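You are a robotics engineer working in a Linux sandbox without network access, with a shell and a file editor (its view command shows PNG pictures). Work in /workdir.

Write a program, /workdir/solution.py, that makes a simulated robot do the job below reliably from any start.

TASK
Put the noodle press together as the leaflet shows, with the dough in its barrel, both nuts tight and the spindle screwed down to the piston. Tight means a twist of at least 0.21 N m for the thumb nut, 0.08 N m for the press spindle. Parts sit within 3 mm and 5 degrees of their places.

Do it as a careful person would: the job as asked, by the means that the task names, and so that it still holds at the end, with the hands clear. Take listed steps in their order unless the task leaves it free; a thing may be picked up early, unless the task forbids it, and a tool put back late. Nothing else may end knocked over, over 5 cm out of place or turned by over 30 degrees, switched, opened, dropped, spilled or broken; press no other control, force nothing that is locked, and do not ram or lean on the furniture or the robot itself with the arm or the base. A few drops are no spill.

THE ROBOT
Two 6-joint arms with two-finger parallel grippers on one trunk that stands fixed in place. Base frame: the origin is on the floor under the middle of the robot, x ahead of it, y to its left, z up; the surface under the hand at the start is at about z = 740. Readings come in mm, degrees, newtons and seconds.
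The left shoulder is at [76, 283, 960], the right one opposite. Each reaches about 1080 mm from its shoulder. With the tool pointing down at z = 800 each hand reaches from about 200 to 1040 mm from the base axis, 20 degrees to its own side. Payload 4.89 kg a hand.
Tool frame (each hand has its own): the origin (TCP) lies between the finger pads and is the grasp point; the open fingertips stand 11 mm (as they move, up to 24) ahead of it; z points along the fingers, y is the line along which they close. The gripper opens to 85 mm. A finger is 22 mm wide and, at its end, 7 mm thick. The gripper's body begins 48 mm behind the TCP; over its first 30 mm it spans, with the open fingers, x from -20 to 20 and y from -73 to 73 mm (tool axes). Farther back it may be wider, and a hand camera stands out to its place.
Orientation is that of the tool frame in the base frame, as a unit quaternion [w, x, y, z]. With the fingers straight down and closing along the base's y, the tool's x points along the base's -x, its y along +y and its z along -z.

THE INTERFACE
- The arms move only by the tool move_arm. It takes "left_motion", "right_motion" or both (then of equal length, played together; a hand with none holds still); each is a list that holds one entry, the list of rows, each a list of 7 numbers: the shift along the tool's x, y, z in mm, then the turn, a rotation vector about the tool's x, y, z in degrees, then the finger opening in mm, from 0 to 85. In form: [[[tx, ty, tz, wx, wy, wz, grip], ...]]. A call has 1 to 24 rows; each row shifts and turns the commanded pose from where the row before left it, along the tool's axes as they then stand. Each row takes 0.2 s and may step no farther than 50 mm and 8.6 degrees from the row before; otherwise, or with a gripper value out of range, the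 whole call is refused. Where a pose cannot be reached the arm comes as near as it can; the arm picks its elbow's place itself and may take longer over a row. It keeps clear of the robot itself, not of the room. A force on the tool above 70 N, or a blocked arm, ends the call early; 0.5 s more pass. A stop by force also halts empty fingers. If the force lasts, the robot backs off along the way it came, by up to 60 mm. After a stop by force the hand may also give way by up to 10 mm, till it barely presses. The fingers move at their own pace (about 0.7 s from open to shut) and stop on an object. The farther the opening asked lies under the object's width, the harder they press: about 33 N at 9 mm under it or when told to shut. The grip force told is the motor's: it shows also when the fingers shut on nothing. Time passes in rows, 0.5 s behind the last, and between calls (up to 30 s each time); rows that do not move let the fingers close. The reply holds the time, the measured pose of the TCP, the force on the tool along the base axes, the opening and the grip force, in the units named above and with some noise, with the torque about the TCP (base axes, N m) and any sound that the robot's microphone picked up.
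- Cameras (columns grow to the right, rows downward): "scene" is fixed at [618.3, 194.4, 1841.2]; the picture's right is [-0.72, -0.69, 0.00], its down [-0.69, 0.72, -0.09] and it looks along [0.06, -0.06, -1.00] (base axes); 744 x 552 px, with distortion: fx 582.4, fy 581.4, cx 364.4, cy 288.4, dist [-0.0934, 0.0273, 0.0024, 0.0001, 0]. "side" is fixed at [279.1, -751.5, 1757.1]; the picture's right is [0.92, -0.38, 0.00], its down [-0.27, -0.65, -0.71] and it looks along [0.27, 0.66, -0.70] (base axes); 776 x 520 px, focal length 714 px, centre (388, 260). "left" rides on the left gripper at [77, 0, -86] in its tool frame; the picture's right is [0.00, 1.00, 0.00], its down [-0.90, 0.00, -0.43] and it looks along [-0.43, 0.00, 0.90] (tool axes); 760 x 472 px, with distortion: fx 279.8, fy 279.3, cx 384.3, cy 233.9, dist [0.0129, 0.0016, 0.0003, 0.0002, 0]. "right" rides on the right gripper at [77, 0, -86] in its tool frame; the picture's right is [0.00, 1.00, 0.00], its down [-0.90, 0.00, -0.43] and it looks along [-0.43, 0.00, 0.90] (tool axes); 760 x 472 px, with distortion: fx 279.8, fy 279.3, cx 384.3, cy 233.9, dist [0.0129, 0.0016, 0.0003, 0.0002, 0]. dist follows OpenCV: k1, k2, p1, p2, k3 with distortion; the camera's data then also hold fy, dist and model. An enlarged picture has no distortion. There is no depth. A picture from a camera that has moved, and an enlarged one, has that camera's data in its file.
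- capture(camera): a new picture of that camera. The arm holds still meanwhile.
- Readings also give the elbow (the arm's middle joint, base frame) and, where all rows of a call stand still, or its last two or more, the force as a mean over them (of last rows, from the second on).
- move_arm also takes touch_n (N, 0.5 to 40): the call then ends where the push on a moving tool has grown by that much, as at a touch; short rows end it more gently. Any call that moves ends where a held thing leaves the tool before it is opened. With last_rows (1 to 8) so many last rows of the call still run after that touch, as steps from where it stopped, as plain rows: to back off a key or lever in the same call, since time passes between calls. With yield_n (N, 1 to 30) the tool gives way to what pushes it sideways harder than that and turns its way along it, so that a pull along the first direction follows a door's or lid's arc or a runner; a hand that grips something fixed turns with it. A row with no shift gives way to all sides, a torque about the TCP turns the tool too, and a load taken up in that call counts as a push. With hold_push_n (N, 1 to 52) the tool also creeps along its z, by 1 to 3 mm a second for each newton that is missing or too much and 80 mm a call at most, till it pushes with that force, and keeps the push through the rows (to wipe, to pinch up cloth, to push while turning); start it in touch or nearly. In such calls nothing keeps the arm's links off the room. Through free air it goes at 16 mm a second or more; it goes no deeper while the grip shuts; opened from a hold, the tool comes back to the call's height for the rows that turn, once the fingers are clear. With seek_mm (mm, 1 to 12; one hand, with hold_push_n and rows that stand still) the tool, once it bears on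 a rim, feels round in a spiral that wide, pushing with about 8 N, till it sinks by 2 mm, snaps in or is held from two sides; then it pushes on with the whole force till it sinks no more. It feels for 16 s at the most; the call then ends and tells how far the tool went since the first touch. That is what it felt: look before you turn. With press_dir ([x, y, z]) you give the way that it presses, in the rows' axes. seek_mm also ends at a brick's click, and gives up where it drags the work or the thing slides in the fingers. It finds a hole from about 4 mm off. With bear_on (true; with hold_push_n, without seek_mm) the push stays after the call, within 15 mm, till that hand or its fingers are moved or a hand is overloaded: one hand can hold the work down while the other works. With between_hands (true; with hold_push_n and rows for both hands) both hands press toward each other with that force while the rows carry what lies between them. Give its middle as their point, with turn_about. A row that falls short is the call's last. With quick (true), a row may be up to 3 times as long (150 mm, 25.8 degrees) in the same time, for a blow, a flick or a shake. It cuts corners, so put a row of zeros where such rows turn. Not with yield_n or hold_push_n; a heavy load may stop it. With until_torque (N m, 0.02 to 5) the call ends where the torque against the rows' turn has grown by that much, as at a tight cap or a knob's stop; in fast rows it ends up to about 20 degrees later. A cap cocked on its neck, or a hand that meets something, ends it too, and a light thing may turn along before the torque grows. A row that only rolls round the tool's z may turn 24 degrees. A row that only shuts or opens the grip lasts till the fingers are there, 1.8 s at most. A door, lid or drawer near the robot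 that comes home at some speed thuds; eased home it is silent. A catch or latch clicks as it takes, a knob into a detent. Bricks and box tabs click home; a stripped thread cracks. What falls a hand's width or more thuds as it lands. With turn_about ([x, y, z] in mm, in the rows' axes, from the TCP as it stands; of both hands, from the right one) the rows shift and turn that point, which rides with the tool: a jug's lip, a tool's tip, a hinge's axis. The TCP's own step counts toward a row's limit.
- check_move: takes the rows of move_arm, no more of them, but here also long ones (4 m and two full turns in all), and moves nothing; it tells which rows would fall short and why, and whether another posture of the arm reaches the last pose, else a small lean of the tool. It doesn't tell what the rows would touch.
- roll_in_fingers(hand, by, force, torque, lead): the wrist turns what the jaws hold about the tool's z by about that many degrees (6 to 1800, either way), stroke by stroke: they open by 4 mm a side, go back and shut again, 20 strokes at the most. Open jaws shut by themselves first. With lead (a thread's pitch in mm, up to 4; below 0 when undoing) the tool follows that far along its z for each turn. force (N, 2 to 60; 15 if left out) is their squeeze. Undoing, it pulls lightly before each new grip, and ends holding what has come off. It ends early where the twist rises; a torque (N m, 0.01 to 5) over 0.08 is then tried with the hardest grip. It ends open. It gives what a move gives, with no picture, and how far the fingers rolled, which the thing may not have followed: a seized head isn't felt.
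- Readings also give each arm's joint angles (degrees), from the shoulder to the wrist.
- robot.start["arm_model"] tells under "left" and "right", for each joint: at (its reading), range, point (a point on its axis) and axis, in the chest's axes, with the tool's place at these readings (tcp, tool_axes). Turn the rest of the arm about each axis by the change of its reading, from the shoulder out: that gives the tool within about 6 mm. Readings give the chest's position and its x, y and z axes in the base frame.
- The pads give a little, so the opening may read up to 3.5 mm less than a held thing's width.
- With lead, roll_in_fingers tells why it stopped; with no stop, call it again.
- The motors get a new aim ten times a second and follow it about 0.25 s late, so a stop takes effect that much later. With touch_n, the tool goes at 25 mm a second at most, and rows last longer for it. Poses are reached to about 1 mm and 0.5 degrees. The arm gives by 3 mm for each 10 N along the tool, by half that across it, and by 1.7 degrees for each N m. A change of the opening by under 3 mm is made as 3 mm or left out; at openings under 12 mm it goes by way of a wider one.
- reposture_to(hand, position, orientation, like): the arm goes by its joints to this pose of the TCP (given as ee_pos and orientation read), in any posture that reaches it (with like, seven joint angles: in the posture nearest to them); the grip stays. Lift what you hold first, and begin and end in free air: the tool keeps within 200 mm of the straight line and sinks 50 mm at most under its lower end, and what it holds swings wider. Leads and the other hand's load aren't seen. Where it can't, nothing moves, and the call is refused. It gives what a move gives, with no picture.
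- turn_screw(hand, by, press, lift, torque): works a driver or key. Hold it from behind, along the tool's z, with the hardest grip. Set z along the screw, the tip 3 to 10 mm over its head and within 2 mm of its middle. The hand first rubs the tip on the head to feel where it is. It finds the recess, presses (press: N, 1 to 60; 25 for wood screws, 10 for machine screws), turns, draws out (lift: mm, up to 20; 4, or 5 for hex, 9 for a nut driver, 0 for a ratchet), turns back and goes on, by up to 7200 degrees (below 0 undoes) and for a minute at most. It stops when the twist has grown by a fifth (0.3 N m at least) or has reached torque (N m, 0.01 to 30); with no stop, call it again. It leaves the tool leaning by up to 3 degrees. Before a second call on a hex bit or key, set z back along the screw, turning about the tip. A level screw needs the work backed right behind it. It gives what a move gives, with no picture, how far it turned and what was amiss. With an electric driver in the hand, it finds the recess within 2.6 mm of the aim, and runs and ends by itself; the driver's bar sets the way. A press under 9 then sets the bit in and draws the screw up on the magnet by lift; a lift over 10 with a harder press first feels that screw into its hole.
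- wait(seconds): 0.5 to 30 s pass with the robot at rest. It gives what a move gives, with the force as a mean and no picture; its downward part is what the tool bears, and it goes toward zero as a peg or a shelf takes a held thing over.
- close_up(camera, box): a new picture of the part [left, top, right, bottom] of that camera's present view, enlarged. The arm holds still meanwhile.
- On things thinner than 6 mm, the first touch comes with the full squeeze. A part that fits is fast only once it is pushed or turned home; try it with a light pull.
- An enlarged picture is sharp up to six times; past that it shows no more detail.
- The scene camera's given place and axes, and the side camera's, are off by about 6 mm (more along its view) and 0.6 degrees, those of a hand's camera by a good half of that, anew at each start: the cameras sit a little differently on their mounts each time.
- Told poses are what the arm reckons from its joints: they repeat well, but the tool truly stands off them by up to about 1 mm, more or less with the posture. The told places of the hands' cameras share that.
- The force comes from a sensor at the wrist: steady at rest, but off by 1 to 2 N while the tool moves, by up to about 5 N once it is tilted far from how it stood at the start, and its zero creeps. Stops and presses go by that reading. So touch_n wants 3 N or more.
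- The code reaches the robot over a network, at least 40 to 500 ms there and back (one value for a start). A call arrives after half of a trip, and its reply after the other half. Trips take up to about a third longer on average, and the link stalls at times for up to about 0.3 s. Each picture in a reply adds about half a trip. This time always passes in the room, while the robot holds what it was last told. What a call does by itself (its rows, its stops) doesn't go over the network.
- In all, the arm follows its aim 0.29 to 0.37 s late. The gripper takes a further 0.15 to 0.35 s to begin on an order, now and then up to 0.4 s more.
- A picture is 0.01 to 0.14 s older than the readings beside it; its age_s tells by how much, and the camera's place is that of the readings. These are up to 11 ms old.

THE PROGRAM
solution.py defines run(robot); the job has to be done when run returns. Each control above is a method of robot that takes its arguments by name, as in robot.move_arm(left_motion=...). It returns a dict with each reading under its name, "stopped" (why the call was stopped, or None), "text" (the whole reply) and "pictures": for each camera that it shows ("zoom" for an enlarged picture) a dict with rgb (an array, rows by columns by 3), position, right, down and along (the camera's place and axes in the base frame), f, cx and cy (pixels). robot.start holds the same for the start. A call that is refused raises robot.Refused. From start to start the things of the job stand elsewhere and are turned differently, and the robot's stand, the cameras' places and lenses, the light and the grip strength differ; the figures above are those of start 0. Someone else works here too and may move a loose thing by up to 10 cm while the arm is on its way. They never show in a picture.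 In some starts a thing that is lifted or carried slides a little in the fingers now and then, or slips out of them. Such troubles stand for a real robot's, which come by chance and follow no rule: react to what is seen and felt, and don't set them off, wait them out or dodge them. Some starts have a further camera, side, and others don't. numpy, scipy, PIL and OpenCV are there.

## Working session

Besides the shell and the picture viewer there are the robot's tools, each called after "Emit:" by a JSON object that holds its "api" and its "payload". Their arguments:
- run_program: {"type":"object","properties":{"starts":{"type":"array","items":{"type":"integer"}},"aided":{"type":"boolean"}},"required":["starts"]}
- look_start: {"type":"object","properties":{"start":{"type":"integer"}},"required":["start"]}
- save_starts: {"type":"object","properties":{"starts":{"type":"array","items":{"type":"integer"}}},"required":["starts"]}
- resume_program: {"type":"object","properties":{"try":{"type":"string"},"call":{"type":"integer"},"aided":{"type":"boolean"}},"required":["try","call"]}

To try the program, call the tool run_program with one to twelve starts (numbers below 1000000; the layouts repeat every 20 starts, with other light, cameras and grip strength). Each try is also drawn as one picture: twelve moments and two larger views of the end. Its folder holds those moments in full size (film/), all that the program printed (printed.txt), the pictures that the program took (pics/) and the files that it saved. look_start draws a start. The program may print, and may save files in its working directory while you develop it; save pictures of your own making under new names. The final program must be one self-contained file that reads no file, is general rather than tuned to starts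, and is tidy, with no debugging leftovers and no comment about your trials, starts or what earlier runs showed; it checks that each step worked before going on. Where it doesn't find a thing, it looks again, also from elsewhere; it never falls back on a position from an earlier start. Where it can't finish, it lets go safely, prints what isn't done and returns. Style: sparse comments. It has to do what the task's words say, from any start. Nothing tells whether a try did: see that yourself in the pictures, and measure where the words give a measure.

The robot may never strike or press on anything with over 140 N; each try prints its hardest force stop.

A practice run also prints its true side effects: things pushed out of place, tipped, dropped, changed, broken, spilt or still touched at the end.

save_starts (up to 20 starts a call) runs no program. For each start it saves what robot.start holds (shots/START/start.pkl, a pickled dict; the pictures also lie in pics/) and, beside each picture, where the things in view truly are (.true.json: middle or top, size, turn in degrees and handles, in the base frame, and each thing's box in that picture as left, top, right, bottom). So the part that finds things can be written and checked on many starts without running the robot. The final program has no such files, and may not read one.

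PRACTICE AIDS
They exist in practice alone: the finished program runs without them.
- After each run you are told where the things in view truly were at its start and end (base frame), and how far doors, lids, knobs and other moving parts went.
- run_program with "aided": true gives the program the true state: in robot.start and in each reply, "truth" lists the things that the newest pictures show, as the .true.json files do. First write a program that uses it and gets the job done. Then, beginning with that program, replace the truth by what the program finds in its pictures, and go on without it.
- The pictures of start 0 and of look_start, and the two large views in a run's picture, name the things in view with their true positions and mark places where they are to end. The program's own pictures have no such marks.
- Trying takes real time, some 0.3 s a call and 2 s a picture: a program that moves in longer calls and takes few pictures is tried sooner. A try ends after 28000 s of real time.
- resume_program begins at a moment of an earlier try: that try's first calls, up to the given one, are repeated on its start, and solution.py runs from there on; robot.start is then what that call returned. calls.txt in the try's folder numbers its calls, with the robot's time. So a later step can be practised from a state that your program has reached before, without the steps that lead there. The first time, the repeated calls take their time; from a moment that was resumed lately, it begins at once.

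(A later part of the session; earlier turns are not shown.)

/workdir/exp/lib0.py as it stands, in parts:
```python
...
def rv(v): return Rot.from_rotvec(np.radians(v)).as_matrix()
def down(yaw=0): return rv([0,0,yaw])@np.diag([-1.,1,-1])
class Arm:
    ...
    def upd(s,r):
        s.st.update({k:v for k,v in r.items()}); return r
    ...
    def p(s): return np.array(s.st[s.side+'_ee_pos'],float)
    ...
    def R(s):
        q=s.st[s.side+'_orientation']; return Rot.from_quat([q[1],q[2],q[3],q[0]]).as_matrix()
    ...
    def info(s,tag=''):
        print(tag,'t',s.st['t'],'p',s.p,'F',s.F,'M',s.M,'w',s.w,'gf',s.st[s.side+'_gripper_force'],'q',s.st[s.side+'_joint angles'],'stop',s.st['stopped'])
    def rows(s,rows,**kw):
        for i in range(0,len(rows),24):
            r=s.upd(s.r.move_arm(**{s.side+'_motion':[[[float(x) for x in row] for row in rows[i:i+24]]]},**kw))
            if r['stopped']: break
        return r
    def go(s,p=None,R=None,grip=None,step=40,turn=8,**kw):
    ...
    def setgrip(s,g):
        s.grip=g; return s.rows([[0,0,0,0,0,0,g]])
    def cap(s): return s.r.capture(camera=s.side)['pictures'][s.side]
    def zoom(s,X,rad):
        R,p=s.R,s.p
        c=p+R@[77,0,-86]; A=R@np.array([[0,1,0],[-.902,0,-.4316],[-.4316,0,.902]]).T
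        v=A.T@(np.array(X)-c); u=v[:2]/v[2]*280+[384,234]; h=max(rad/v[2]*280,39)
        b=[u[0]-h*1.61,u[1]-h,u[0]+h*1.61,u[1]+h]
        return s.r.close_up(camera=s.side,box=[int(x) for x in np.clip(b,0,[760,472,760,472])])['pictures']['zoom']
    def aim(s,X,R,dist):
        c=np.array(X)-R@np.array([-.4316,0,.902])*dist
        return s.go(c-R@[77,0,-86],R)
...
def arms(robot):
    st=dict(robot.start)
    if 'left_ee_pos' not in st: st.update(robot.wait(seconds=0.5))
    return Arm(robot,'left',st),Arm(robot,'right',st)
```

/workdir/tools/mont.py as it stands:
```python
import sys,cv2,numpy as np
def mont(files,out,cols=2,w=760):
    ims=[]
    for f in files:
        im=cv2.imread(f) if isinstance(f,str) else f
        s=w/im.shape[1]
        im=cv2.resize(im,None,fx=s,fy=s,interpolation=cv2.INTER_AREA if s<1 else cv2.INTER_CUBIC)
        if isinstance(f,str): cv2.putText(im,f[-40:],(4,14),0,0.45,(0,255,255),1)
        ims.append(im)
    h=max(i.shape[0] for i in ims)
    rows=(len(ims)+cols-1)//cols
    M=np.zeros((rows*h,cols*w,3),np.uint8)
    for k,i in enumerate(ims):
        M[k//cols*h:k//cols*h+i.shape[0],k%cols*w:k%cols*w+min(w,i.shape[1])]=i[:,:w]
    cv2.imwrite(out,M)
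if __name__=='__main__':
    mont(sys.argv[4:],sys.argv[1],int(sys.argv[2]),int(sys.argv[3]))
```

```bash
cd /workdir; cut -c1-420 runs/003_start11/printed.txt | tail -n +2; ls runs/003_start11/pics | grep png | tr '\n' ' '; cat runs/003_start11/calls.txt | tr '\n' ';'; python3 tools/mont.py view/a.png 2 744 runs/003_start11/pics/*zoom*.png
```

```text
real 1.0419585704803467
t: 1.2
left_ee_pos: [637.6, 376.1, 1081.8]
left_orientation: [0.0, 0.0, 1.0, 0.0]
left_wrist_force: [0.0, 0.1, 0.3]
left_moment: [-0.01, 0.0, -0.01]
left_grip_width: 85.1
left_gripper_force: 0.1
left_joint angles: [-9.0, 10.2, 0.0, 87.8, 98.0, 90.0, -9.0]
left_elbow: [134.7, 424.9, 1378.1]
right_ee_pos: [499.8, -249.9, 1050.3]
right_orientation: [0.001, 0.0, 1.0, 0.001]
right_wrist_force: [0.2, 0.4, 0.1]
right_moment: [-0.05, 0.04, 0.0]
right_grip_width: 85.1
right_gripper_force: 0.1
right_joint angles: [4.6, -4.0, 0.0, 107.6, 103.6, 89.9, 4.5]
right_elbow: [30.1, -415.1, 1384.0]
right joints allow a turn about the tool's z of: [170.0, -180.0]
chest position: [0.0, 0.1, 960.1]
chest axes: [[1.0, 0.0, 0.0], [0.0, 1.0, -0.0001], [0.0, 0.0001, 1.0]]
dict_keys(['stopped', 'text', 't', 'left_ee_pos', 'left_orientation', 'left_wrist_force', 'left_moment', 'left_grip_width', 'left_gripper_force', 'left_joint angles', 'left_elbow', 'right_ee_pos', 'right_orientation', 'right_wrist_force', 'right_moment', 'right_grip_width', 'right_gripper_force', 'right_joint angles', 'right_elbow', "right joints allow a turn about the tool's z of", 'chest position', 'chest axes', 't
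 t 2.4 p [ 499.9 -249.7 1050.3] F [0.1 0.4 0. ] M [-0.06  0.03  0.02] w 85.1 gf 0.0 q [4.7, -3.9, 0.0, 107.4, 103.5, 90.0, 4.7] stop None
 t 3.5 p [ 499.8 -249.7 1050.3] F [ 0.3  0.3 -0.1] M [-0.04  0.04  0.01] w 85.1 gf 0.2 q [4.7, -3.9, 0.0, 107.4, 103.5, 90.0, 4.7] stop None
 t 4.6 p [ 499.9 -249.7 1050.3] F [0.3 0.3 0. ] M [-0.04  0.05  0.01] w 85.1 gf 0.0 q [4.7, -3.9, 0.0, 107.4, 103.5, 90.0, 4.7] stop None
0.9245920181274414 [ 424.  -249.7 1136.3] [ 6.e-04  1.e+00 -6.e-04] [ 4.311e-01 -9.000e-04 -9.023e-01] [ 75.9   0.  -86. ]
1.0451011657714844 [ 424.  -249.7 1136.3] [ 6.e-04  1.e+00 -6.e-04] [ 4.311e-01 -9.000e-04 -9.023e-01] [ 75.9   0.  -86. ]
1.2661750316619873 [ 424.  -249.7 1136.3] [ 6.e-04  1.e+00 -6.e-04] [ 4.311e-01 -9.000e-04 -9.023e-01] [ 75.9   0.  -86. ]
taken dict_keys(['stopped', 'text', 'taken', 'truth', 'pictures'])
 t 8.2 p [ 600.4 -200.3  999. ] F [0.2 0.3 0.1] M [-0.05  0.02  0.  ] w 85.1 gf 0.0 q [8.8, 13.5, 0.0, 96.1, 109.5, 90.0, -36.0] stop None
real 1.7900598049163818
[ 547.2 -254.5 1085.5] [ 76.03599073  -0.58412567 -86.41942439] [-0.42998175 -0.00269736  0.90283033] [-0.00288776  0.99999444  0.00160964]
 t 9.9 p [ 600.1 -200.4  999.1] F [0.1 0.1 0.3] M [0. 0. 0.] w 85.1 gf 0.1 q [8.8, 13.4, 0.0, 96.2, 109.6, 90.0, -35.9] stop None
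[ 547.1 -254.4 1085.6] [ 75.7510202   -0.78155813 -86.42003301] [-0.43012727 -0.00213937  0.90273041] [-8.42512500e-04  9.99999777e-01  2.00903488e-03]
 t 12.5 p [ 600.1 -199.4  999.8] F [0.1 0.4 0.2] M [-0.05  0.03  0.01] w 85.1 gf 0.1 q [8.9, 13.3, 0.0, 96.5, 110.1, 90.0, -81.3] stop None
real 1.685058355331421
[ 601.1 -277.2 1085.7] [ 77.80578726  -1.0457947  -85.89421274] [-0.43009851  0.00107441  0.90280149] [ 4.22154736e-05  1.00002683e+00 -9.57784526e-04]
 t 14.3 p [ 599.8 -200.3  999.5] F [-0.3 -0.2  0.6] M [ 0.03 -0.04  0.  ] w 85.1 gf 0.1 q [8.9, 13.3, 0.0, 96.5, 110.0, 90.0, -81.4] stop None
[ 601.  -277.2 1085.7] [ 76.90624822  -1.00874735 -86.19687589] [-0.43008789 -0.00207945  0.90280605] [-0.00105776  1.00001931  0.00187112]
 t 19.0 p [ 600.1 -200.2 1000. ] F [-0.2  0.1  0.2] M [-0.01 -0.02 -0.01] w 85.1 gf 0.1 q [9.0, 13.5, 0.0, 95.9, 109.2, 90.3, 54.2] stop None
real 3.117032051086426
[ 547.2 -145.3 1086.2] [ 75.96479821   0.53960612 -86.44025831] [-0.43056222  0.00108014  0.9025444 ] [ 1.13613124e-03  1.00001393e+00 -6.92043034e-04]
 t 20.8 p [ 600.  -200.2 1000. ] F [ 0.  -0.4  0.1] M [ 0.05  0.   -0.01] w 85.1 gf 0.1 q [9.0, 13.5, 0.0, 96.0, 109.2, 90.3, 54.0] stop None
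[ 547.1 -145.3 1086.2] [ 76.18801719   0.83286329 -86.24124521] [-4.32912787e-01 -6.07308129e-04  9.01416568e-01] [-6.37155851e-04  1.00001321e+00  3.93206927e-04]
 t 23.4 p [ 600.  -199.9  999.8] F [0.1 0.1 0.3] M [-0.02  0.    0.  ] w 85.1 gf 0.0 q [8.9, 13.3, 0.0, 96.3, 109.8, 90.1, 99.0] stop None
real 1.9205806255340576
[ 601.1 -123.3 1086. ] [ 76.60315014   1.12714809 -86.19684986] [-4.31095662e-01  8.67314460e-04  9.02204338e-01] [ 1.82885860e-03  1.00000303e+00 -7.11414001e-05]
 t 25.2 p [ 600.  -199.9  999.8] F [0.3 0.3 0.2] M [-0.03  0.03 -0.01] w 85.1 gf 0.0 q [8.9, 13.3, 0.0, 96.3, 109.8, 90.0, 98.9] stop None
[ 601.1 -123.2 1086. ] [ 76.7          1.34384235 -86.19654336] [-4.31200000e-01  4.78023407e-05  9.02203745e-01] [-3.00000000e-04  1.00000449e+00 -1.71139342e-04]
{'stopped': None, 'text': 'right hand would fall short: row 2 (row 2: joint 3 at its end (1 is at the shoulder); short by 328.0 mm and 0.0 degrees; no clear posture reaches the last pose from here)', 'right hand would fall short': 'row 2 (row 2: joint 3 at its end (1 is at the shoulder); short by 328.0 mm and 0.0 degrees; no clear posture reaches the last pose from here)', 'truth': [{'name': 'steel dish', 'centre': [
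 t 34.6 p [ 560.3   49.6 1049.8] F [-0.4  1.6  2.1] M [-0.14 -0.04  0.07] w 85.1 gf 0.0 q [10.4, 44.2, 0.0, 99.0, 232.6, 10.5, 89.5] stop None
 t 38.0 p [ 560.9   50.7 1049.9] F [0.3 1.7 1.6] M [-0.07 -0.08  0.18] w 0.0 gf 26.0 q [10.4, 44.6, 0.0, 98.4, 233.2, 10.4, 90.5] stop None
 t 41.9 p [ 561.    49.5 1050.2] F [-0.4  2.3  1.2] M [-0.07 -0.05  0.07] w 0.0 gf 26.0 q [10.3, 43.2, 0.0, 100.2, 228.1, 10.3, 174.8] stop None
000_left.png 000_right.png 000_scene.png 000_side.png 005_right.png 006_right.png 008_right.png 010_right.png 012_right.png 015_right.png 017_right.png 020_right.png 022_right.png 024_right.png 027_right.png 033_zoom.png 036_zoom.png 038_zoom.png 041_zoom.png 042_scene.png 043_side.png 1 1.2 s move_arm;2 2.4 s move_arm;3 3.5 s move_arm;4 4.6 s move_arm;5 4.9 s capture;6 5.3 s capture;7 5.8 s capture;8 8.2 s move_arm;9 8.5 s capture;10 9.9 s wait;11 10.2 s capture;12 12.5 s move_arm;13 12.8 s capture;14 14.3 s wait;15 14.6 s capture;16 19.0 s move_arm;17 19.3 s capture;18 20.8 s wait;19 21.1 s capture;20 23.4 s move_arm;21 23.7 s capture;22 25.2 s wait;23 25.5 s capture;24 25.9 s check_move;25 27.8 s move_arm;26 31.1 s move_arm;27 34.6 s move_arm;28 34.9 s close_up;29 38.0 s move_arm;30 38.3 s close_up;31 41.9 s move_arm;32 42.2 s close_up;33 44.4 s move_arm;34 44.8 s close_up;35 45.2 s capture;36 45.6 s capture;
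```

View /workdir/view/a.png

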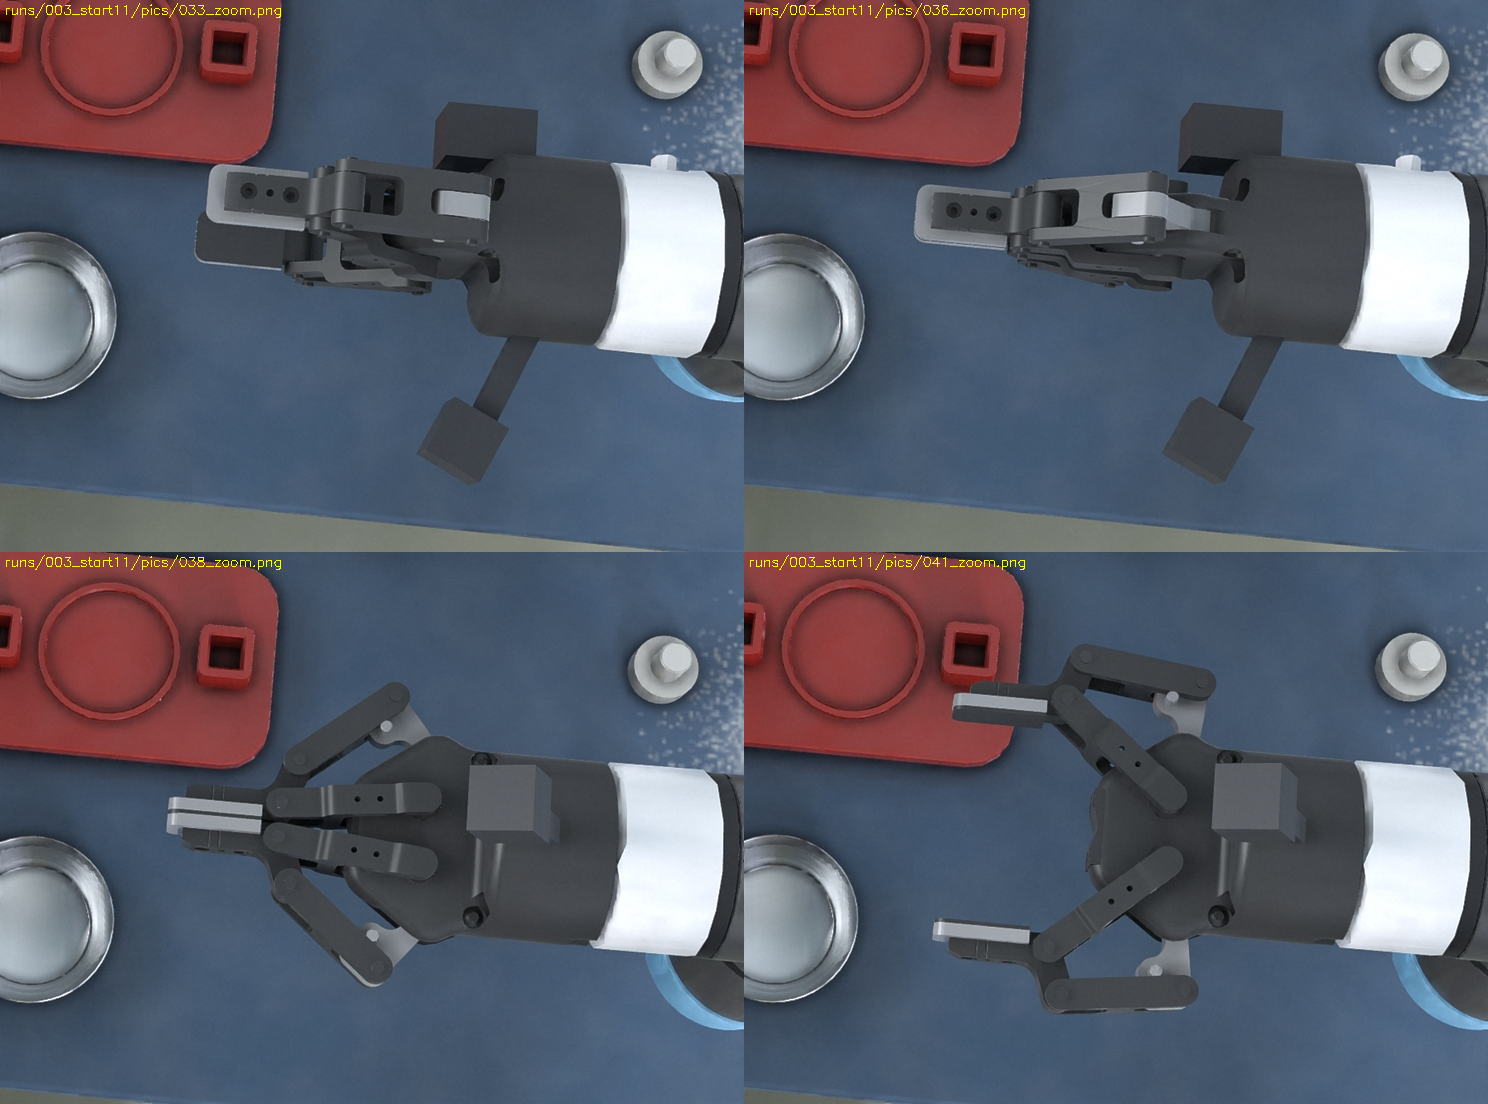

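```bash
cd /workdir; python3 - <<'E'
import pickle,numpy as np
from scipy.spatial.transform import Rotation as Rot
np.set_printoptions(precision=2,suppress=True)
for s in range(0,20,2):
    d=pickle.load(open(f'shots/{s}/start.pkl','rb'))
    o=[]
    for h in('left','right'):
        q=d[h+'_orientation'];R=Rot.from_quat(q[1:]+q[:1]).as_matrix();p=d['pictures'][h]
        o+= [p['position']-R@[77,0,-86]-d[h+'_ee_pos'], np.array(d['arm_model'][h]['tcp'])+d['chest position']-d[h+'_ee_pos'],(R.T@p['along'])[0]*100]
    print(s,*o,p['cx'],p['cy'],p['dist'])
E
cat exp/lib0.py - > solution.py <<'E'
def run(robot):
    L,Rr=arms(robot)
    T={}
    for t in robot.start['truth']: T.setdefault(t['name'],[]).append(t)
    C=lambda n,i=0: np.array(T[n][i]['centre'])
    out=[]
    def keep(tag,a,pic):
        pic=dict(pic); pic.update(tag=tag,side=a.side,p=a.p,R=a.R,st={k:v for k,v in a.st.items() if k not in('pictures','truth','text','arm_model')}); out.append(pic)
    L.go([500,450,1100],down(0))
    Rr.go([600,-100,1000],down(0)); Rr.info('a')
    for d in ([.3,0,0],[.3,0,0],[.3,0,0],[-.3,0,0],[-.3,0,0],[0,.3,0],[0,.3,0],[0,-.3,0],[0,0,.3],[0,0,.3],[0,0,-.3],[40,40,40],[-40,-40,-40],[40,-40,40],[-40,40,-40],[0,0,0]):
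        Rr.rows([d+[0,0,0,85]]); print(d,Rr.p,Rr.st['right_orientation'])
    foot=np.array([710,110,760.])
    for yaw in (-60,0,60,120):
        Rr.aim(foot,down(yaw),330 if yaw<0 else 250); keep('foot',Rr,Rr.zoom(foot,90)); keep('footfull',Rr,Rr.cap())
    Rr.aim(foot,down(45)@rv([0,-20,0]),250); keep('foot',Rr,Rr.zoom(foot,80))
    keep('socket',Rr,Rr.zoom(foot+[0,-65,10],30))
    Rr.aim(foot+[0,-65,10],down(45)@rv([0,22,0]),200); keep('socket',Rr,Rr.zoom(foot+[0,-65,10],30))
    Rr.go([600,-100,1000],down(90))
    show=np.array([600,-60,1000.])
    L.go([600,350,1100],down(-90)); L.aim(show+[0,0,-30],down(-90)@rv([0,-64.4,0]),210); L.info('view')
    for n,z,op,g,dz in (('brass die',769,80,0,-20),('thumb nut',768,60,0,-20),('piston',786,50,0,-30),('spacer tube',835,45,0,-48),('barrel',803,80,0,-30),('dough roll',800,50,31,-30)):
        c=C(n,1 if n=='thumb nut' else 0)
        Rr.go([c[0],c[1],1000],down(90),op)
        Rr.aim(c,down(90)@rv([0,20,0]),230); keep(n,Rr,Rr.zoom(c,40))
        Rr.aim(c,down(0),230); keep(n,Rr,Rr.zoom(c,40))
        Rr.go([c[0],c[1],920],down(90)); Rr.info('empty')
        Rr.go([c[0],c[1],z],down(90)); keep(n+' at',Rr,Rr.zoom(c,50))
        if g:
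            for gg in (38,35,32,29): Rr.setgrip(gg); Rr.info(n); 
        else: Rr.setgrip(g); Rr.info(n)
        keep(n+' shut',Rr,Rr.zoom(c,50))
        Rr.go([c[0],c[1],1000],down(90)); Rr.go(show,down(90)); Rr.upd(robot.wait(seconds=1)); Rr.info('held')
        keep(n+' held',Rr,Rr.zoom(show+[0,0,dz],50))
        keep(n+' side',L,L.zoom(show+[0,0,dz],55 if 'tube' in n else 38))
        Rr.go(show,rv([40,0,0])@down(90)); keep(n+' under',L,L.zoom(show+rv([40,0,0])@[0,0,dz*1.5],30))
        Rr.go([c[0],c[1],1000],down(90)); Rr.go([c[0],c[1],z+5],down(90)); r=Rr.go([c[0],c[1],z-3],down(90),touch_n=3,step=1); Rr.info('set'); print(r['text'][:200] if r['stopped'] else '')
        Rr.setgrip(op); Rr.go([c[0],c[1],1000],down(90))
    pickle.dump(out,open('pics.pkl','wb'))
E
```

```text
0 [-0.63  0.4  -0.25] [-0.1  0.  -0.3] -42.98949384050616 [ 1.7  -0.17  0.  ] [ 0.   0.1 -0.1] -43.14989328021345 384.3 233.9 [0.01 0.   0.   0.   0.  ]
2 [0.7 0.1 0.1] [ 0.1 -0.1  0.1] -42.94 [-0.73 -0.4   0.35] [ 0.3 -0.4 -0.2] -42.829354160645835 384.3 233.9 [0.01 0.   0.   0.   0.  ]
4 [-0.4  0.2  0.1] [-0.1 -0.1  0.3] -42.870000000000005 [0.9 0.  0.3] [-0.2 -0.3  0.2] -43.0 384.3 233.9 [0.01 0.   0.   0.   0.  ]
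6 [ 0.55  0.53 -0.21] [ 0.2 -0.2 -0.1] -43.13218208945076 [ 0.  -1.4  0. ] [ 0.2 -0.1 -0.2] -43.059999999999995 384.3 233.9 [0.01 0.   0.   0.   0.  ]
8 [ 1.3 -0.5 -2.8] [ 0.2  0.  -0.1] -43.059999999999995 [0.8 0.7 0.1] [ 0.3 -0.2 -0.3] -43.13 384.3 233.9 [0.01 0.   0.   0.   0.  ]
10 [-0.27 -0.37 -0.15] [0. 0. 0.] -43.100553938892126 [1.03 1.13 0.15] [0.  0.1 0.1] -43.05061403877193 384.3 233.9 [0.01 0.   0.   0.   0.  ]
12 [ 0.77  0.57 -0.15] [ 0.   0.1 -0.1] -42.92945418109165 [-0.56 -0.91  0.01] [ 0.2  0.1 -0.1] -43.04842786672627 384.3 233.9 [0.01 0.   0.   0.   0.  ]
14 [-0.27  1.   -0.35] [-0.1  0.3  0. ] -43.140513899486095 [ 1.3  -1.22  0.2 ] [-0.1  0.1  0.1] -43.02987448025105 384.3 233.9 [0.01 0.   0.   0.   0.  ]
16 [ 0.7 -0.7  0. ] [0.4 0.1 0.1] -42.96 [-1.4  0.8  0.3] [0.3 0.  0.1] -43.059999999999995 384.3 233.9 [0.01 0.   0.   0.   0.  ]
18 [ 0.63 -0.68 -0.05] [-0.1  0.   0.1] -43.160368338895 [-1.5  0.9  0.1] [-0.2  0.1  0.1] -43.07 384.3 233.9 [0.01 0.   0.   0.   0.  ]
```

Emit:
{"api": "run_program", "payload": {"starts": [11], "aided": true}}

```text
start 11: the program crashed; ended at 16 s after 14 calls; force stops 0; side effects: none; picture: runs/004_start11/film.png
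truly, at the start (base frame, mm): steel dish middle [551.0, 138.0, 755.0], turned 65.0 degrees; column middle [813.0, 486.0, 847.0], turned -105.0 degrees; spacer tube middle [861.0, -203.0, 787.0], turned -109.0 degrees; column middle [798.0, 433.0, 847.0], turned -105.0 degrees; spacer tube middle [855.0, -126.0, 787.0], turned -68.0 degrees; cradle plate middle [516.0, 301.0, 760.0], turned -91.0 degrees; bridge bar middle [609.0, 299.0, 767.0], turned -91.0 degrees; brass die middle [541.0, -356.0, 750.0], turned 103.0 degrees; barrel middle [837.0, 127.0, 771.0], turned 156.0 degrees; dough roll middle [622.0, -198.0, 769.0], turned -72.0 degrees; piston middle [732.0, -208.0, 758.0], turned -49.0 degrees; thumb nut middle [812.0, -39.0, 748.0], turned 63.0 degrees; thumb nut middle [719.0, -320.0, 748.0], turned 33.0 degrees; press spindle middle [835.0, 301.0, 754.0], turned 51.0 degrees; saucer middle [622.0, -198.0, 746.0], turned -72.0 degrees; plate rest middle [559.0, 300.0, 748.0], turned -91.0 degrees
truly, at the end (base frame, mm): steel dish middle [551.0, 138.0, 755.0], turned 65.0 degrees; column middle [813.0, 486.0, 847.0], turned -105.0 degrees; spacer tube middle [861.0, -203.0, 787.0], turned -109.0 degrees; column middle [798.0, 433.0, 847.0], turned -105.0 degrees; spacer tube middle [855.0, -126.0, 787.0], turned -68.0 degrees; cradle plate middle [516.0, 301.0, 760.0], turned -91.0 degrees; bridge bar middle [609.0, 299.0, 767.0], turned -91.0 degrees; brass die middle [541.0, -356.0, 750.0], turned 103.0 degrees; barrel middle [837.0, 127.0, 771.0], turned 156.0 degrees; dough roll middle [622.0, -198.0, 769.0], turned -72.0 degrees; piston middle [732.0, -208.0, 758.0], turned -49.0 degrees; thumb nut middle [812.0, -39.0, 748.0], turned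 63.0 degrees; thumb nut middle [719.0, -320.0, 748.0], turned 33.0 degrees; press spindle middle [835.0, 301.0, 754.0], turned 51.0 degrees; saucer middle [622.0, -198.0, 746.0], turned -72.0 degrees; press foot middle [710.0, 110.0, 759.0], turned -90.0 degrees
a t 3.6 p [ 599.7 -100.  1000.2] F [-0.1 -0.4  0.7] M [ 0.05 -0.02  0.01] w 85.1 gf 0.0 q [18.4, 19.2, 0.0, 88.4, 107.5, 90.1, 18.4] stop None
[0.3, 0, 0] [ 599.8 -100.  1000. ] [0.0, 0.0, 1.0, 0.0]
[0.3, 0, 0] [ 599.9 -100.   999.9] [0.0, 0.0, 1.0, 0.0]
[0.3, 0, 0] [ 599.8 -100.   999.9] [0.0, 0.0, 1.0, 0.0]
[-0.3, 0, 0] [ 599.8 -100.   999.9] [0.0, 0.0, 1.0, 0.0]
[-0.3, 0, 0] [ 599.9 -100.   999.9] [0.0, 0.0, 1.0, 0.0]
[0, 0.3, 0] [ 599.8 -100.   999.9] [0.0, 0.0, 1.0, 0.0]
[0, 0.3, 0] [ 599.8 -100.   999.9] [0.0, 0.0, 1.0, 0.0]
[0, -0.3, 0] [ 599.9 -100.   999.9] [0.0, 0.0, 1.0, 0.0]
[0, 0, 0.3] [ 599.8 -100.   999.9] [0.0, 0.0, 1.0, 0.0]
[0, 0, 0.3] [ 599.8 -100.   999.9] [0.0, 0.0, 1.0, 0.0]
[0, 0, -0.3] [ 599.8 -100.   999.9] [0.0, 0.0, 1.0, 0.0]
Traceback (most recent call last):
  File "solution.py", line 69, in run
    Rr.rows([d+[0,0,0,85]]); print(d,Rr.p,Rr.st['right_orientation'])
    ~~~~~~~^^^^^^^^^^^^^^^^
  File "solution.py", line 25, in rows
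    r=s.upd(s.r.move_arm(**{s.side+'_motion':[[[float(x) for x in row] for row in rows[i:i+24]]]},**kw))
            ~~~~~~~~~~~~^^^^^^^^^^^^^^^^^^^^^^^^^^^^^^^^^^^^^^^^^^^^^^^^^^^^^^^^^^^^^^^^^^^^^^^^^^^^^^^
Refused: row 1 steps farther than a row can; nothing moved
```

```bash
cd /workdir; python3 - <<'E'
s=open('solution.py').read()
a=s.index("    for d in ([.3,0,0]"); b=s.index("    foot=np.array")
s=s[:a]+"""    for d in [[.4,0,0]]*5+[[1,0,0]]*3+[[-1,0,0]]*3+[[0,1,0]]*2+[[0,-2,0]]+[[0,0,1]]*2+[[0,0,-2],[25,25,25],[-25,-25,-25],[25,-25,25],[-25,25,-25],[0,0,0]]:
        Rr.rows([d+[0,0,0,85]]); print(d,Rr.p,Rr.st['right_orientation'])
    for d in ([0,0,10],[0,0,10],[5,5,0],[5,5,0],[-5,-5,0],[-5,-5,0]):
        Rr.rows([d+[0,0,0,85],[-x for x in d]+[0,0,0,85]]); print('both',d,Rr.p,Rr.st['right_orientation'])
"""+s[b:]
open('solution.py','w').write(s)
E
```

```text
(no output)
```

Emit:
{"api": "run_program", "payload": {"starts": [11], "aided": true}}

```text
start 11: the program ran to its end; ended at 309 s after 190 calls; force stops 0; side effects: none; picture: runs/005_start11/film.png
truly, at the start (base frame, mm): steel dish middle [551.0, 138.0, 755.0], turned 65.0 degrees; column middle [813.0, 486.0, 847.0], turned -105.0 degrees; spacer tube middle [861.0, -203.0, 787.0], turned -109.0 degrees; column middle [798.0, 433.0, 847.0], turned -105.0 degrees; spacer tube middle [855.0, -126.0, 787.0], turned -68.0 degrees; cradle plate middle [516.0, 301.0, 760.0], turned -91.0 degrees; bridge bar middle [609.0, 299.0, 767.0], turned -91.0 degrees; brass die middle [541.0, -356.0, 750.0], turned 103.0 degrees; barrel middle [837.0, 127.0, 771.0], turned 156.0 degrees; dough roll middle [622.0, -198.0, 769.0], turned -72.0 degrees; piston middle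 [732.0, -208.0, 758.0], turned -49.0 degrees; thumb nut middle [812.0, -39.0, 748.0], turned 63.0 degrees; thumb nut middle [719.0, -320.0, 748.0], turned 33.0 degrees; press spindle middle [835.0, 301.0, 754.0], turned 51.0 degrees; saucer middle [622.0, -198.0, 746.0], turned -72.0 degrees; plate rest middle [559.0, 300.0, 748.0], turned -91.0 degrees
truly, at the end (base frame, mm): steel dish middle [551.0, 138.0, 755.0], turned 65.0 degrees; column middle [813.0, 486.0, 847.0], turned -105.0 degrees; spacer tube middle [861.0, -203.0, 787.0], turned -111.0 degrees; column middle [798.0, 433.0, 847.0], turned -105.0 degrees; spacer tube middle [855.0, -126.0, 787.0], turned -68.0 degrees; cradle plate middle [516.0, 301.0, 760.0], turned -91.0 degrees; bridge bar middle [609.0, 299.0, 767.0], turned -91.0 degrees; brass die middle [541.0, -357.0, 751.0], turned 101.0 degrees; barrel middle [836.0, 127.0, 771.0], turned 156.0 degrees; dough roll middle [623.0, -198.0, 769.0], turned -74.0 degrees; piston middle [732.0, -208.0, 758.0], turned -49.0 degrees; thumb nut middle [812.0, -39.0, 748.0], turned 63.0 degrees; thumb nut middle [720.0, -320.0, 748.0], turned 33.0 degrees; press spindle middle [835.0, 301.0, 754.0], turned 51.0 degrees; saucer middle [622.0, -198.0, 746.0], turned -72.0 degrees; press foot middle [710.0, 110.0, 759.0], turned -90.0 degrees
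eft_orientation: [0.378, 0.599, 0.595, -0.38]
left_wrist_force: [-0.3, 0.6, -1.1]
left_moment: [-0.19, 0.03, -0.02]
left_grip_width: 85.1
left_gripper_forc
empty t 217.5 p [831.5  32.8 955.3] F [0.5 0.7 0.3] M [-0.09  0.06  0.  ] w 80.3 gf 0.0 q [21.9, 72.6, 0.0, 1.2, 74.4, 90.2, -40.8] stop None
barrel t 221.6 p [831.2  56.2 914.4] F [-0.3  0.4  0.3] M [-0.04 -0.07  0.01] w 0.0 gf 23.9 q [23.3, 74.2, 0.0, 4.2, 79.3, 90.4, -46.6] stop None
held t 227.4 p [ 600.   -60.7 1000.4] F [-0.4  0.8 -0.1] M [-0.11 -0.05  0.  ] w 0.0 gf 23.5 q [21.7, 21.8, 0.0, 84.8, 106.9, 89.9, -68.2] stop None
set t 264.8 p [822.2 116.1 826. ] F [0.  0.2 1.7] M [-0.03  0.02  0.02] w 0.0 gf 23.1 q [26.4, 80.8, 0.0, 4.1, 87.6, 88.4, -63.7] stop stopped in row 3 (right hand): the force on the tool changed by as much as was asked; the commanded pose now lies on the row's line, as far along as the tool got
t: 264.8
left_ee_pos: [599.6, 39.1, 1004.2]
left_orientation: [0.378, 0.599, 0.595, -0.38]
left_wrist_force: [0.1, 0.6, -0.7]
left_moment: [-0.15, 0.04, -0.06]
left_grip_width: 85.1
left_gripper_force
empty t 280.3 p [ 622.7 -197.7  920.2] F [ 0.1  0.3 -0.6] M [-0.05  0.03 -0.01] w 49.9 gf 0.0 q [8.7, 20.7, 0.0, 99.2, 119.7, 89.8, -81.6] stop None
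dough roll t 284.1 p [ 621.8 -198.   799.3] F [0.5 0.1 0.2] M [-0.01  0.08  0.01] w 38.1 gf 0.2 q [8.7, 30.9, 0.0, 105.4, 136.1, 89.8, -81.4] stop None
dough roll t 285.9 p [ 621.8 -198.   799.3] F [0.1 0.3 0. ] M [-0.05  0.03  0.01] w 35.2 gf 0.1 q [8.7, 30.9, 0.0, 105.4, 136.1, 89.8, -81.4] stop None
dough roll t 287.5 p [ 621.8 -198.   799.3] F [0.3 0.2 0.3] M [-0.05  0.05  0.01] w 32.3 gf 0.4 q [8.7, 30.9, 0.0, 105.4, 136.2, 89.8, -81.4] stop None
dough roll t 289.1 p [ 621.8 -198.   799.6] F [0.1 0.2 1. ] M [-0.05 -0.01  0.01] w 29.3 gf 2.6 q [8.7, 30.9, 0.0, 105.3, 136.1, 89.8, -81.4] stop None
held t 295.4 p [ 600.4  -59.6 1000.7] F [ 0.4 -0.4 -0.5] M [0.06 0.06 0.  ] w 29.3 gf 2.9 q [21.7, 22.2, 0.0, 84.2, 106.1, 89.9, -68.3] stop None
set t 305.6 p [ 623.  -197.8  799.2] F [-0.4  0.5 -0.5] M [-0.07 -0.04  0.02] w 29.3 gf 2.8 q [8.7, 31.0, 0.0, 105.2, 136.2, 90.0, -81.4] stop stopped in row 7 (right hand): the force on the tool changed by as much as was asked; the commanded pose now lies on the row's line, as far along as the tool got
t: 305.6
left_ee_pos: [599.5, 38.9, 1004.2]
left_orientation: [0.378, 0.599, 0.595, -0.38]
left_wrist_force: [-1.0, 0.2, -0.4]
left_moment: [-0.09, -0.02, 0.06]
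left_grip_width: 85.1
left_gripper_forc
```

```bash
cd /workdir; d=$(ls -d runs/* | tail -1); ls $d; cut -c1-200 $d/printed.txt
```

```text
calls.txt
film
film.png
pics
pics.pkl
printed.txt
solution.py
a t 3.4 p [ 600.1 -100.2 1000.2] F [-0.4  0.   1. ] M [ 0.01 -0.06  0.  ] w 85.1 gf 0.0 q [18.4, 19.3, 0.0, 88.4, 107.5, 90.1, 18.3] stop None
[0.4, 0, 0] [ 600.3 -100.2  999.9] [0.0, 0.0, 1.0, 0.0]
[0.4, 0, 0] [ 598.9 -100.4  999.9] [0.0, 0.0, 1.0, 0.0]
[0.4, 0, 0] [ 599.  -100.4  999.8] [0.0, 0.0, 1.0, 0.0]
[0.4, 0, 0] [ 598.  -100.3  999.9] [0.0, 0.0, 1.0, 0.0]
[0.4, 0, 0] [ 598.1 -100.3  999.8] [0.0, 0.0, 1.0, 0.0]
[1, 0, 0] [ 596.7 -100.5 1000.1] [0.0, 0.0, 1.0, 0.0]
[1, 0, 0] [ 596.  -100.6 1000. ] [0.0, 0.0, 1.0, 0.0]
[1, 0, 0] [ 595.  -100.8 1000. ] [0.0, 0.0, 1.0, 0.0]
[-1, 0, 0] [ 595.8 -100.5 1000.2] [0.0, 0.0, 1.0, 0.0]
[-1, 0, 0] [ 597.1 -100.4 1000.2] [0.0, 0.0, 1.0, 0.0]
[-1, 0, 0] [ 597.8 -100.3 1000.2] [0.0, 0.0, 1.0, 0.0]
[0, 1, 0] [ 597.6  -99.3 1000.2] [0.0, 0.0, 1.0, 0.0]
[0, 1, 0] [597.7 -98.1 999.9] [0.0, 0.0, 1.0, 0.0]
[0, -2, 0] [ 597.9 -100.2  999.8] [0.0, 0.0, 1.0, 0.0]
[0, 0, 1] [ 597.6 -100.5  999. ] [0.0, 0.0, 1.0, 0.0]
[0, 0, 1] [ 597.9 -100.3  998. ] [0.0, 0.0, 1.0, 0.0]
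[0, 0, -2] [ 598.  -100.3 1000.2] [0.0, 0.0, 1.0, 0.0]
[25, 25, 25] [572.4 -75.3 975.3] [0.0, 0.0, 1.0, -0.001]
[-25, -25, -25] [ 597.9 -100.5 1000.5] [0.0, 0.0, 1.0, 0.001]
[25, -25, 25] [ 572.9 -125.5  975.2] [0.001, 0.0, 1.0, 0.001]
[-25, 25, -25] [ 597.2 -100.2 1000.2] [0.0, 0.0, 1.0, -0.001]
[0, 0, 0] [ 597.2 -100.6  999.9] [0.0, 0.0, 1.0, 0.0]
both [0, 0, 10] [ 597.3 -100.5 1000.2] [0.0, 0.0, 1.0, 0.0]
both [0, 0, 10] [ 597.4 -100.5 1000.5] [0.0, 0.0, 1.0, 0.0]
both [5, 5, 0] [ 597.4  -99.7 1000.3] [0.0, 0.0, 1.0, 0.0]
both [5, 5, 0] [ 597.3 -100.1 1000.4] [0.0, 0.0, 1.0, 0.0]
both [-5, -5, 0] [ 597.3  -99.9 1000.3] [0.0, 0.0, 1.0, 0.0]
both [-5, -5, 0] [ 597.7 -100.1 1000.2] [0.0, 0.0, 1.0, 0.0]
view t 64.8 p [ 599.5   39.5 1004.8] F [-0.8  0.7 -0.2] M [-0.1   0.01  0.06] w 85.1 gf 0.1 q [2.9, 21.1, 0.0, 109.9, 136.4, 25.5, -84.2] stop None
empty t 76.6 p [ 540.6 -355.9  920.9] F [-0.7  0.  -0.2] M [ 0.01 -0.11  0.  ] w 80.3 gf 0.0 q [-8.4, 5.7, 0.0, 118.5, 124.0, 90.1, -98.6] stop None
brass die t 80.9 p [ 541.4 -356.   768.5] F [-0.1  0.8  1.5] M [-0.12  0.08  0.01] w 53.2 gf 31.6 q [-8.4, 23.6, 0.0, 126.5, 150.3, 90.0, -98.5] stop None
held t 88.0 p [ 600.5  -59.8 1000.7] F [ 0.8  0.3 -1.1] M [-0.05  0.11  0.  ] w 53.2 gf 31.7 q [21.8, 22.1, 0.0, 84.4, 106.4, 90.1, -68.2] stop None
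set t 98.6 p [ 540.8 -356.6  770.1] F [-0.1  0.7 -2. ] M [-0.09 -0.03  0.02] w 52.8 gf 31.2 q [-8.4, 23.3, 0.0, 126.2, 149.4, 90.2, -98.4] stop stopped in row 7 (right hand): the force on the tool cha
t: 98.6
left_ee_pos: [599.5, 38.9, 1004.4]
left_orientation: [0.378, 0.599, 0.595, -0.38]
left_wrist_force: [-0.7, 0.9, -0.3]
left_moment: [-0.11, -0.02, 0.03]
left_grip_width: 85.1
left_gripper_force
empty t 113.7 p [ 718.5 -320.2  919.7] F [ 0.2  1.3 -0.6] M [-0.18  0.02 -0.01] w 60.7 gf 0.0 q [-3.0, 28.1, 0.0, 88.1, 116.3, 89.9, -93.0] stop None
thumb nut t 118.2 p [ 719.  -320.1  768.4] F [-0.5  0.5  0.5] M [-0.07 -0.06  0.  ] w 29.9 gf 31.5 q [-3.0, 40.0, 0.0, 94.6, 134.6, 89.9, -92.8] stop None
held t 125.1 p [600.4 -59.8 999.5] F [-0.1  0.7 -0.3] M [-0.1  -0.02  0.  ] w 29.9 gf 32.0 q [21.9, 22.1, 0.0, 84.5, 106.5, 90.2, -67.9] stop None
set t 135.6 p [ 719.5 -320.2  768.5] F [-0.4  0.6  0.8] M [-0.07 -0.06  0.  ] w 29.9 gf 31.9 q [-3.0, 40.1, 0.0, 94.3, 134.3, 90.0, -93.0] stop stopped in row 7 (right hand): the force on the tool cha
t: 135.6
left_ee_pos: [599.5, 38.9, 1004.4]
left_orientation: [0.378, 0.599, 0.595, -0.38]
left_wrist_force: [-0.8, 0.8, -1.0]
left_moment: [-0.19, -0.01, 0.04]
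left_grip_width: 85.1
left_gripper_forc
empty t 150.2 p [ 732.8 -208.   918.5] F [ 0.1  0.7 -0.1] M [-0.11  0.02  0.01] w 49.9 gf 0.0 q [6.4, 33.2, 0.0, 80.0, 112.9, 89.7, -83.7] stop None
piston t 154.0 p [ 731.8 -208.   786.4] F [-0.1  0.5  0.8] M [-0.07  0.    0.02] w 18.0 gf 31.7 q [6.6, 42.3, 0.0, 86.6, 129.0, 90.2, -83.4] stop None
held t 160.3 p [ 599.9  -60.  1001.4] F [0.8 0.  0.8] M [0.02 0.11 0.  ] w 18.0 gf 31.2 q [21.7, 21.8, 0.0, 84.8, 106.8, 89.8, -68.3] stop None
set t 170.3 p [ 731.8 -208.4  786.5] F [0.8 0.4 0.2] M [-0.08  0.11  0.01] w 18.0 gf 31.9 q [6.6, 42.3, 0.0, 86.5, 128.8, 90.2, -83.5] stop stopped in row 8 (right hand): the force on the tool changed
t: 170.3
left_ee_pos: [599.5, 39.0, 1004.5]
left_orientation: [0.378, 0.599, 0.595, -0.38]
left_wrist_force: [-0.7, 0.3, -0.7]
left_moment: [-0.13, 0.0, 0.03]
left_grip_width: 85.1
left_gripper_force:
empty t 185.2 p [ 861.9 -203.1  920.5] F [-0.1  0.5 -0.2] M [-0.05 -0.01  0.  ] w 45.5 gf 0.1 q [5.9, 51.6, 0.0, 47.4, 98.9, 90.1, -84.0] stop None
spacer tube t 189.3 p [ 860.9 -203.   834.6] F [-0.2  0.3  0.3] M [-0.04 -0.02  0.  ] w 20.5 gf 31.4 q [5.8, 54.8, 0.0, 54.4, 109.5, 89.6, -84.5] stop None
held t 196.2 p [600.2 -59.7 999.7] F [-0.3  0.8  0.1] M [-0.11 -0.05  0.01] w 20.5 gf 31.9 q [21.8, 22.1, 0.0, 84.4, 106.5, 90.1, -68.0] stop None
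set t 206.7 p [ 860.8 -202.2  834.7] F [-0.1  0.2  0.9] M [-0.03  0.    0.  ] w 20.5 gf 31.5 q [5.9, 55.0, 0.0, 53.9, 108.9, 90.0, -84.0] stop stopped in row 8 (right hand): the force on the tool chan
t: 206.7
left_ee_pos: [599.6, 39.0, 1004.2]
left_orientation: [0.378, 0.599, 0.595, -0.38]
left_wrist_force: [-0.3, 0.6, -1.1]
left_moment: [-0.19, 0.03, -0.02]
left_grip_width: 85.1
left_gripper_forc
empty t 217.5 p [831.5  32.8 955.3] F [0.5 0.7 0.3] M [-0.09  0.06  0.  ] w 80.3 gf 0.0 q [21.9, 72.6, 0.0, 1.2, 74.4, 90.2, -40.8] stop None
barrel t 221.6 p [831.2  56.2 914.4] F [-0.3  0.4  0.3] M [-0.04 -0.07  0.01] w 0.0 gf 23.9 q [23.3, 74.2, 0.0, 4.2, 79.3, 90.4, -46.6] stop None
held t 227.4 p [ 600.   -60.7 1000.4] F [-0.4  0.8 -0.1] M [-0.11 -0.05  0.  ] w 0.0 gf 23.5 q [21.7, 21.8, 0.0, 84.8, 106.9, 89.9, -68.2] stop None
set t 264.8 p [822.2 116.1 826. ] F [0.  0.2 1.7] M [-0.03  0.02  0.02] w 0.0 gf 23.1 q [26.4, 80.8, 0.0, 4.1, 87.6, 88.4, -63.7] stop stopped in row 3 (right hand): the force on the tool changed by a
t: 264.8
left_ee_pos: [599.6, 39.1, 1004.2]
left_orientation: [0.378, 0.599, 0.595, -0.38]
left_wrist_force: [0.1, 0.6, -0.7]
left_moment: [-0.15, 0.04, -0.06]
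left_grip_width: 85.1
left_gripper_force
empty t 280.3 p [ 622.7 -197.7  920.2] F [ 0.1  0.3 -0.6] M [-0.05  0.03 -0.01] w 49.9 gf 0.0 q [8.7, 20.7, 0.0, 99.2, 119.7, 89.8, -81.6] stop None
dough roll t 284.1 p [ 621.8 -198.   799.3] F [0.5 0.1 0.2] M [-0.01  0.08  0.01] w 38.1 gf 0.2 q [8.7, 30.9, 0.0, 105.4, 136.1, 89.8, -81.4] stop None
dough roll t 285.9 p [ 621.8 -198.   799.3] F [0.1 0.3 0. ] M [-0.05  0.03  0.01] w 35.2 gf 0.1 q [8.7, 30.9, 0.0, 105.4, 136.1, 89.8, -81.4] stop None
dough roll t 287.5 p [ 621.8 -198.   799.3] F [0.3 0.2 0.3] M [-0.05  0.05  0.01] w 32.3 gf 0.4 q [8.7, 30.9, 0.0, 105.4, 136.2, 89.8, -81.4] stop None
dough roll t 289.1 p [ 621.8 -198.   799.6] F [0.1 0.2 1. ] M [-0.05 -0.01  0.01] w 29.3 gf 2.6 q [8.7, 30.9, 0.0, 105.3, 136.1, 89.8, -81.4] stop None
held t 295.4 p [ 600.4  -59.6 1000.7] F [ 0.4 -0.4 -0.5] M [0.06 0.06 0.  ] w 29.3 gf 2.9 q [21.7, 22.2, 0.0, 84.2, 106.1, 89.9, -68.3] stop None
set t 305.6 p [ 623.  -197.8  799.2] F [-0.4  0.5 -0.5] M [-0.07 -0.04  0.02] w 29.3 gf 2.8 q [8.7, 31.0, 0.0, 105.2, 136.2, 90.0, -81.4] stop stopped in row 7 (right hand): the force on the tool chan
t: 305.6
left_ee_pos: [599.5, 38.9, 1004.2]
left_orientation: [0.378, 0.599, 0.595, -0.38]
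left_wrist_force: [-1.0, 0.2, -0.4]
left_moment: [-0.09, -0.02, 0.06]
left_grip_width: 85.1
left_gripper_forc
```

```bash
cd /workdir
python3 - <<'E'
import pickle,sys,cv2,numpy as np
sys.path.insert(0,'tools'); from mont import mont
P=pickle.load(open('runs/005_start11/pics.pkl','rb'))
def im(i):
    a=cv2.cvtColor(P[i]['rgb'],cv2.COLOR_RGB2BGR).copy(); cv2.putText(a,f"{i} {P[i]['tag']} f={P[i]['f']}",(4,16),0,0.6,(0,255,255),1); return a
np.set_printoptions(precision=2,suppress=True)
print([(i,p['tag']) for i,p in enumerate(P)])
print(np.array([p['position']-p['R']@[77,0,-86]-p['p'] for p in P if p['side']=='right'])[::3].T)
mont([im(i) for i in (2,3,4,8,9,10)],'view/a.png',2,760)
mont([im(i) for i in range(11,25) if 'at' not in P[i]['tag'][-2:]],'view/b.png',3,660)
mont([im(i) for i in list(range(25,41))+list(range(46,53)) if P[i]['tag'][-3:] not in(' at','hut')],'view/c.png',3,660)
E
```

```text
[(0, 'foot'), (1, 'footfull'), (2, 'foot'), (3, 'footfull'), (4, 'foot'), (5, 'footfull'), (6, 'foot'), (7, 'footfull'), (8, 'foot'), (9, 'socket'), (10, 'socket'), (11, 'brass die'), (12, 'brass die'), (13, 'brass die at'), (14, 'brass die shut'), (15, 'brass die held'), (16, 'brass die side'), (17, 'brass die under'), (18, 'thumb nut'), (19, 'thumb nut'), (20, 'thumb nut at'), (21, 'thumb nut shut'), (22, 'thumb nut held'), (23, 'thumb nut side'), (24, 'thumb nut under'), (25, 'piston'), (26, 'piston'), (27, 'piston at'), (28, 'piston shut'), (29, 'piston held'), (30, 'piston side'), (31, 'piston under'), (32, 'spacer tube'), (33, 'spacer tube'), (34, 'spacer tube at'), (35, 'spacer tube shut'), (36, 'spacer tube held'), (37, 'spacer tube side'), (38, 'spacer tube under'), (39, 'barrel'), (40, 'barrel'), (41, 'barrel at'), (42, 'barrel shut'), (43, 'barrel held'), (44, 'barrel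 side'), (45, 'barrel under'), (46, 'dough roll'), (47, 'dough roll'), (48, 'dough roll at'), (49, 'dough roll shut'), (50, 'dough roll held'), (51, 'dough roll side'), (52, 'dough roll under')]
[[ 1.06  1.4   1.13  1.01  1.17  1.1   1.04  0.59  1.02  1.5   1.12  1.01
   1.1   1.16]
 [-0.33  0.42  0.1   0.1  -0.06  0.16 -0.18  0.19 -0.07 -0.35  0.06 -0.21
  -0.24  0.26]
 [ 0.79 -0.1   0.22  0.2   0.15 -0.02  0.11 -0.37  0.17  0.1  -0.22  0.53
  -0.    0.23]]
```

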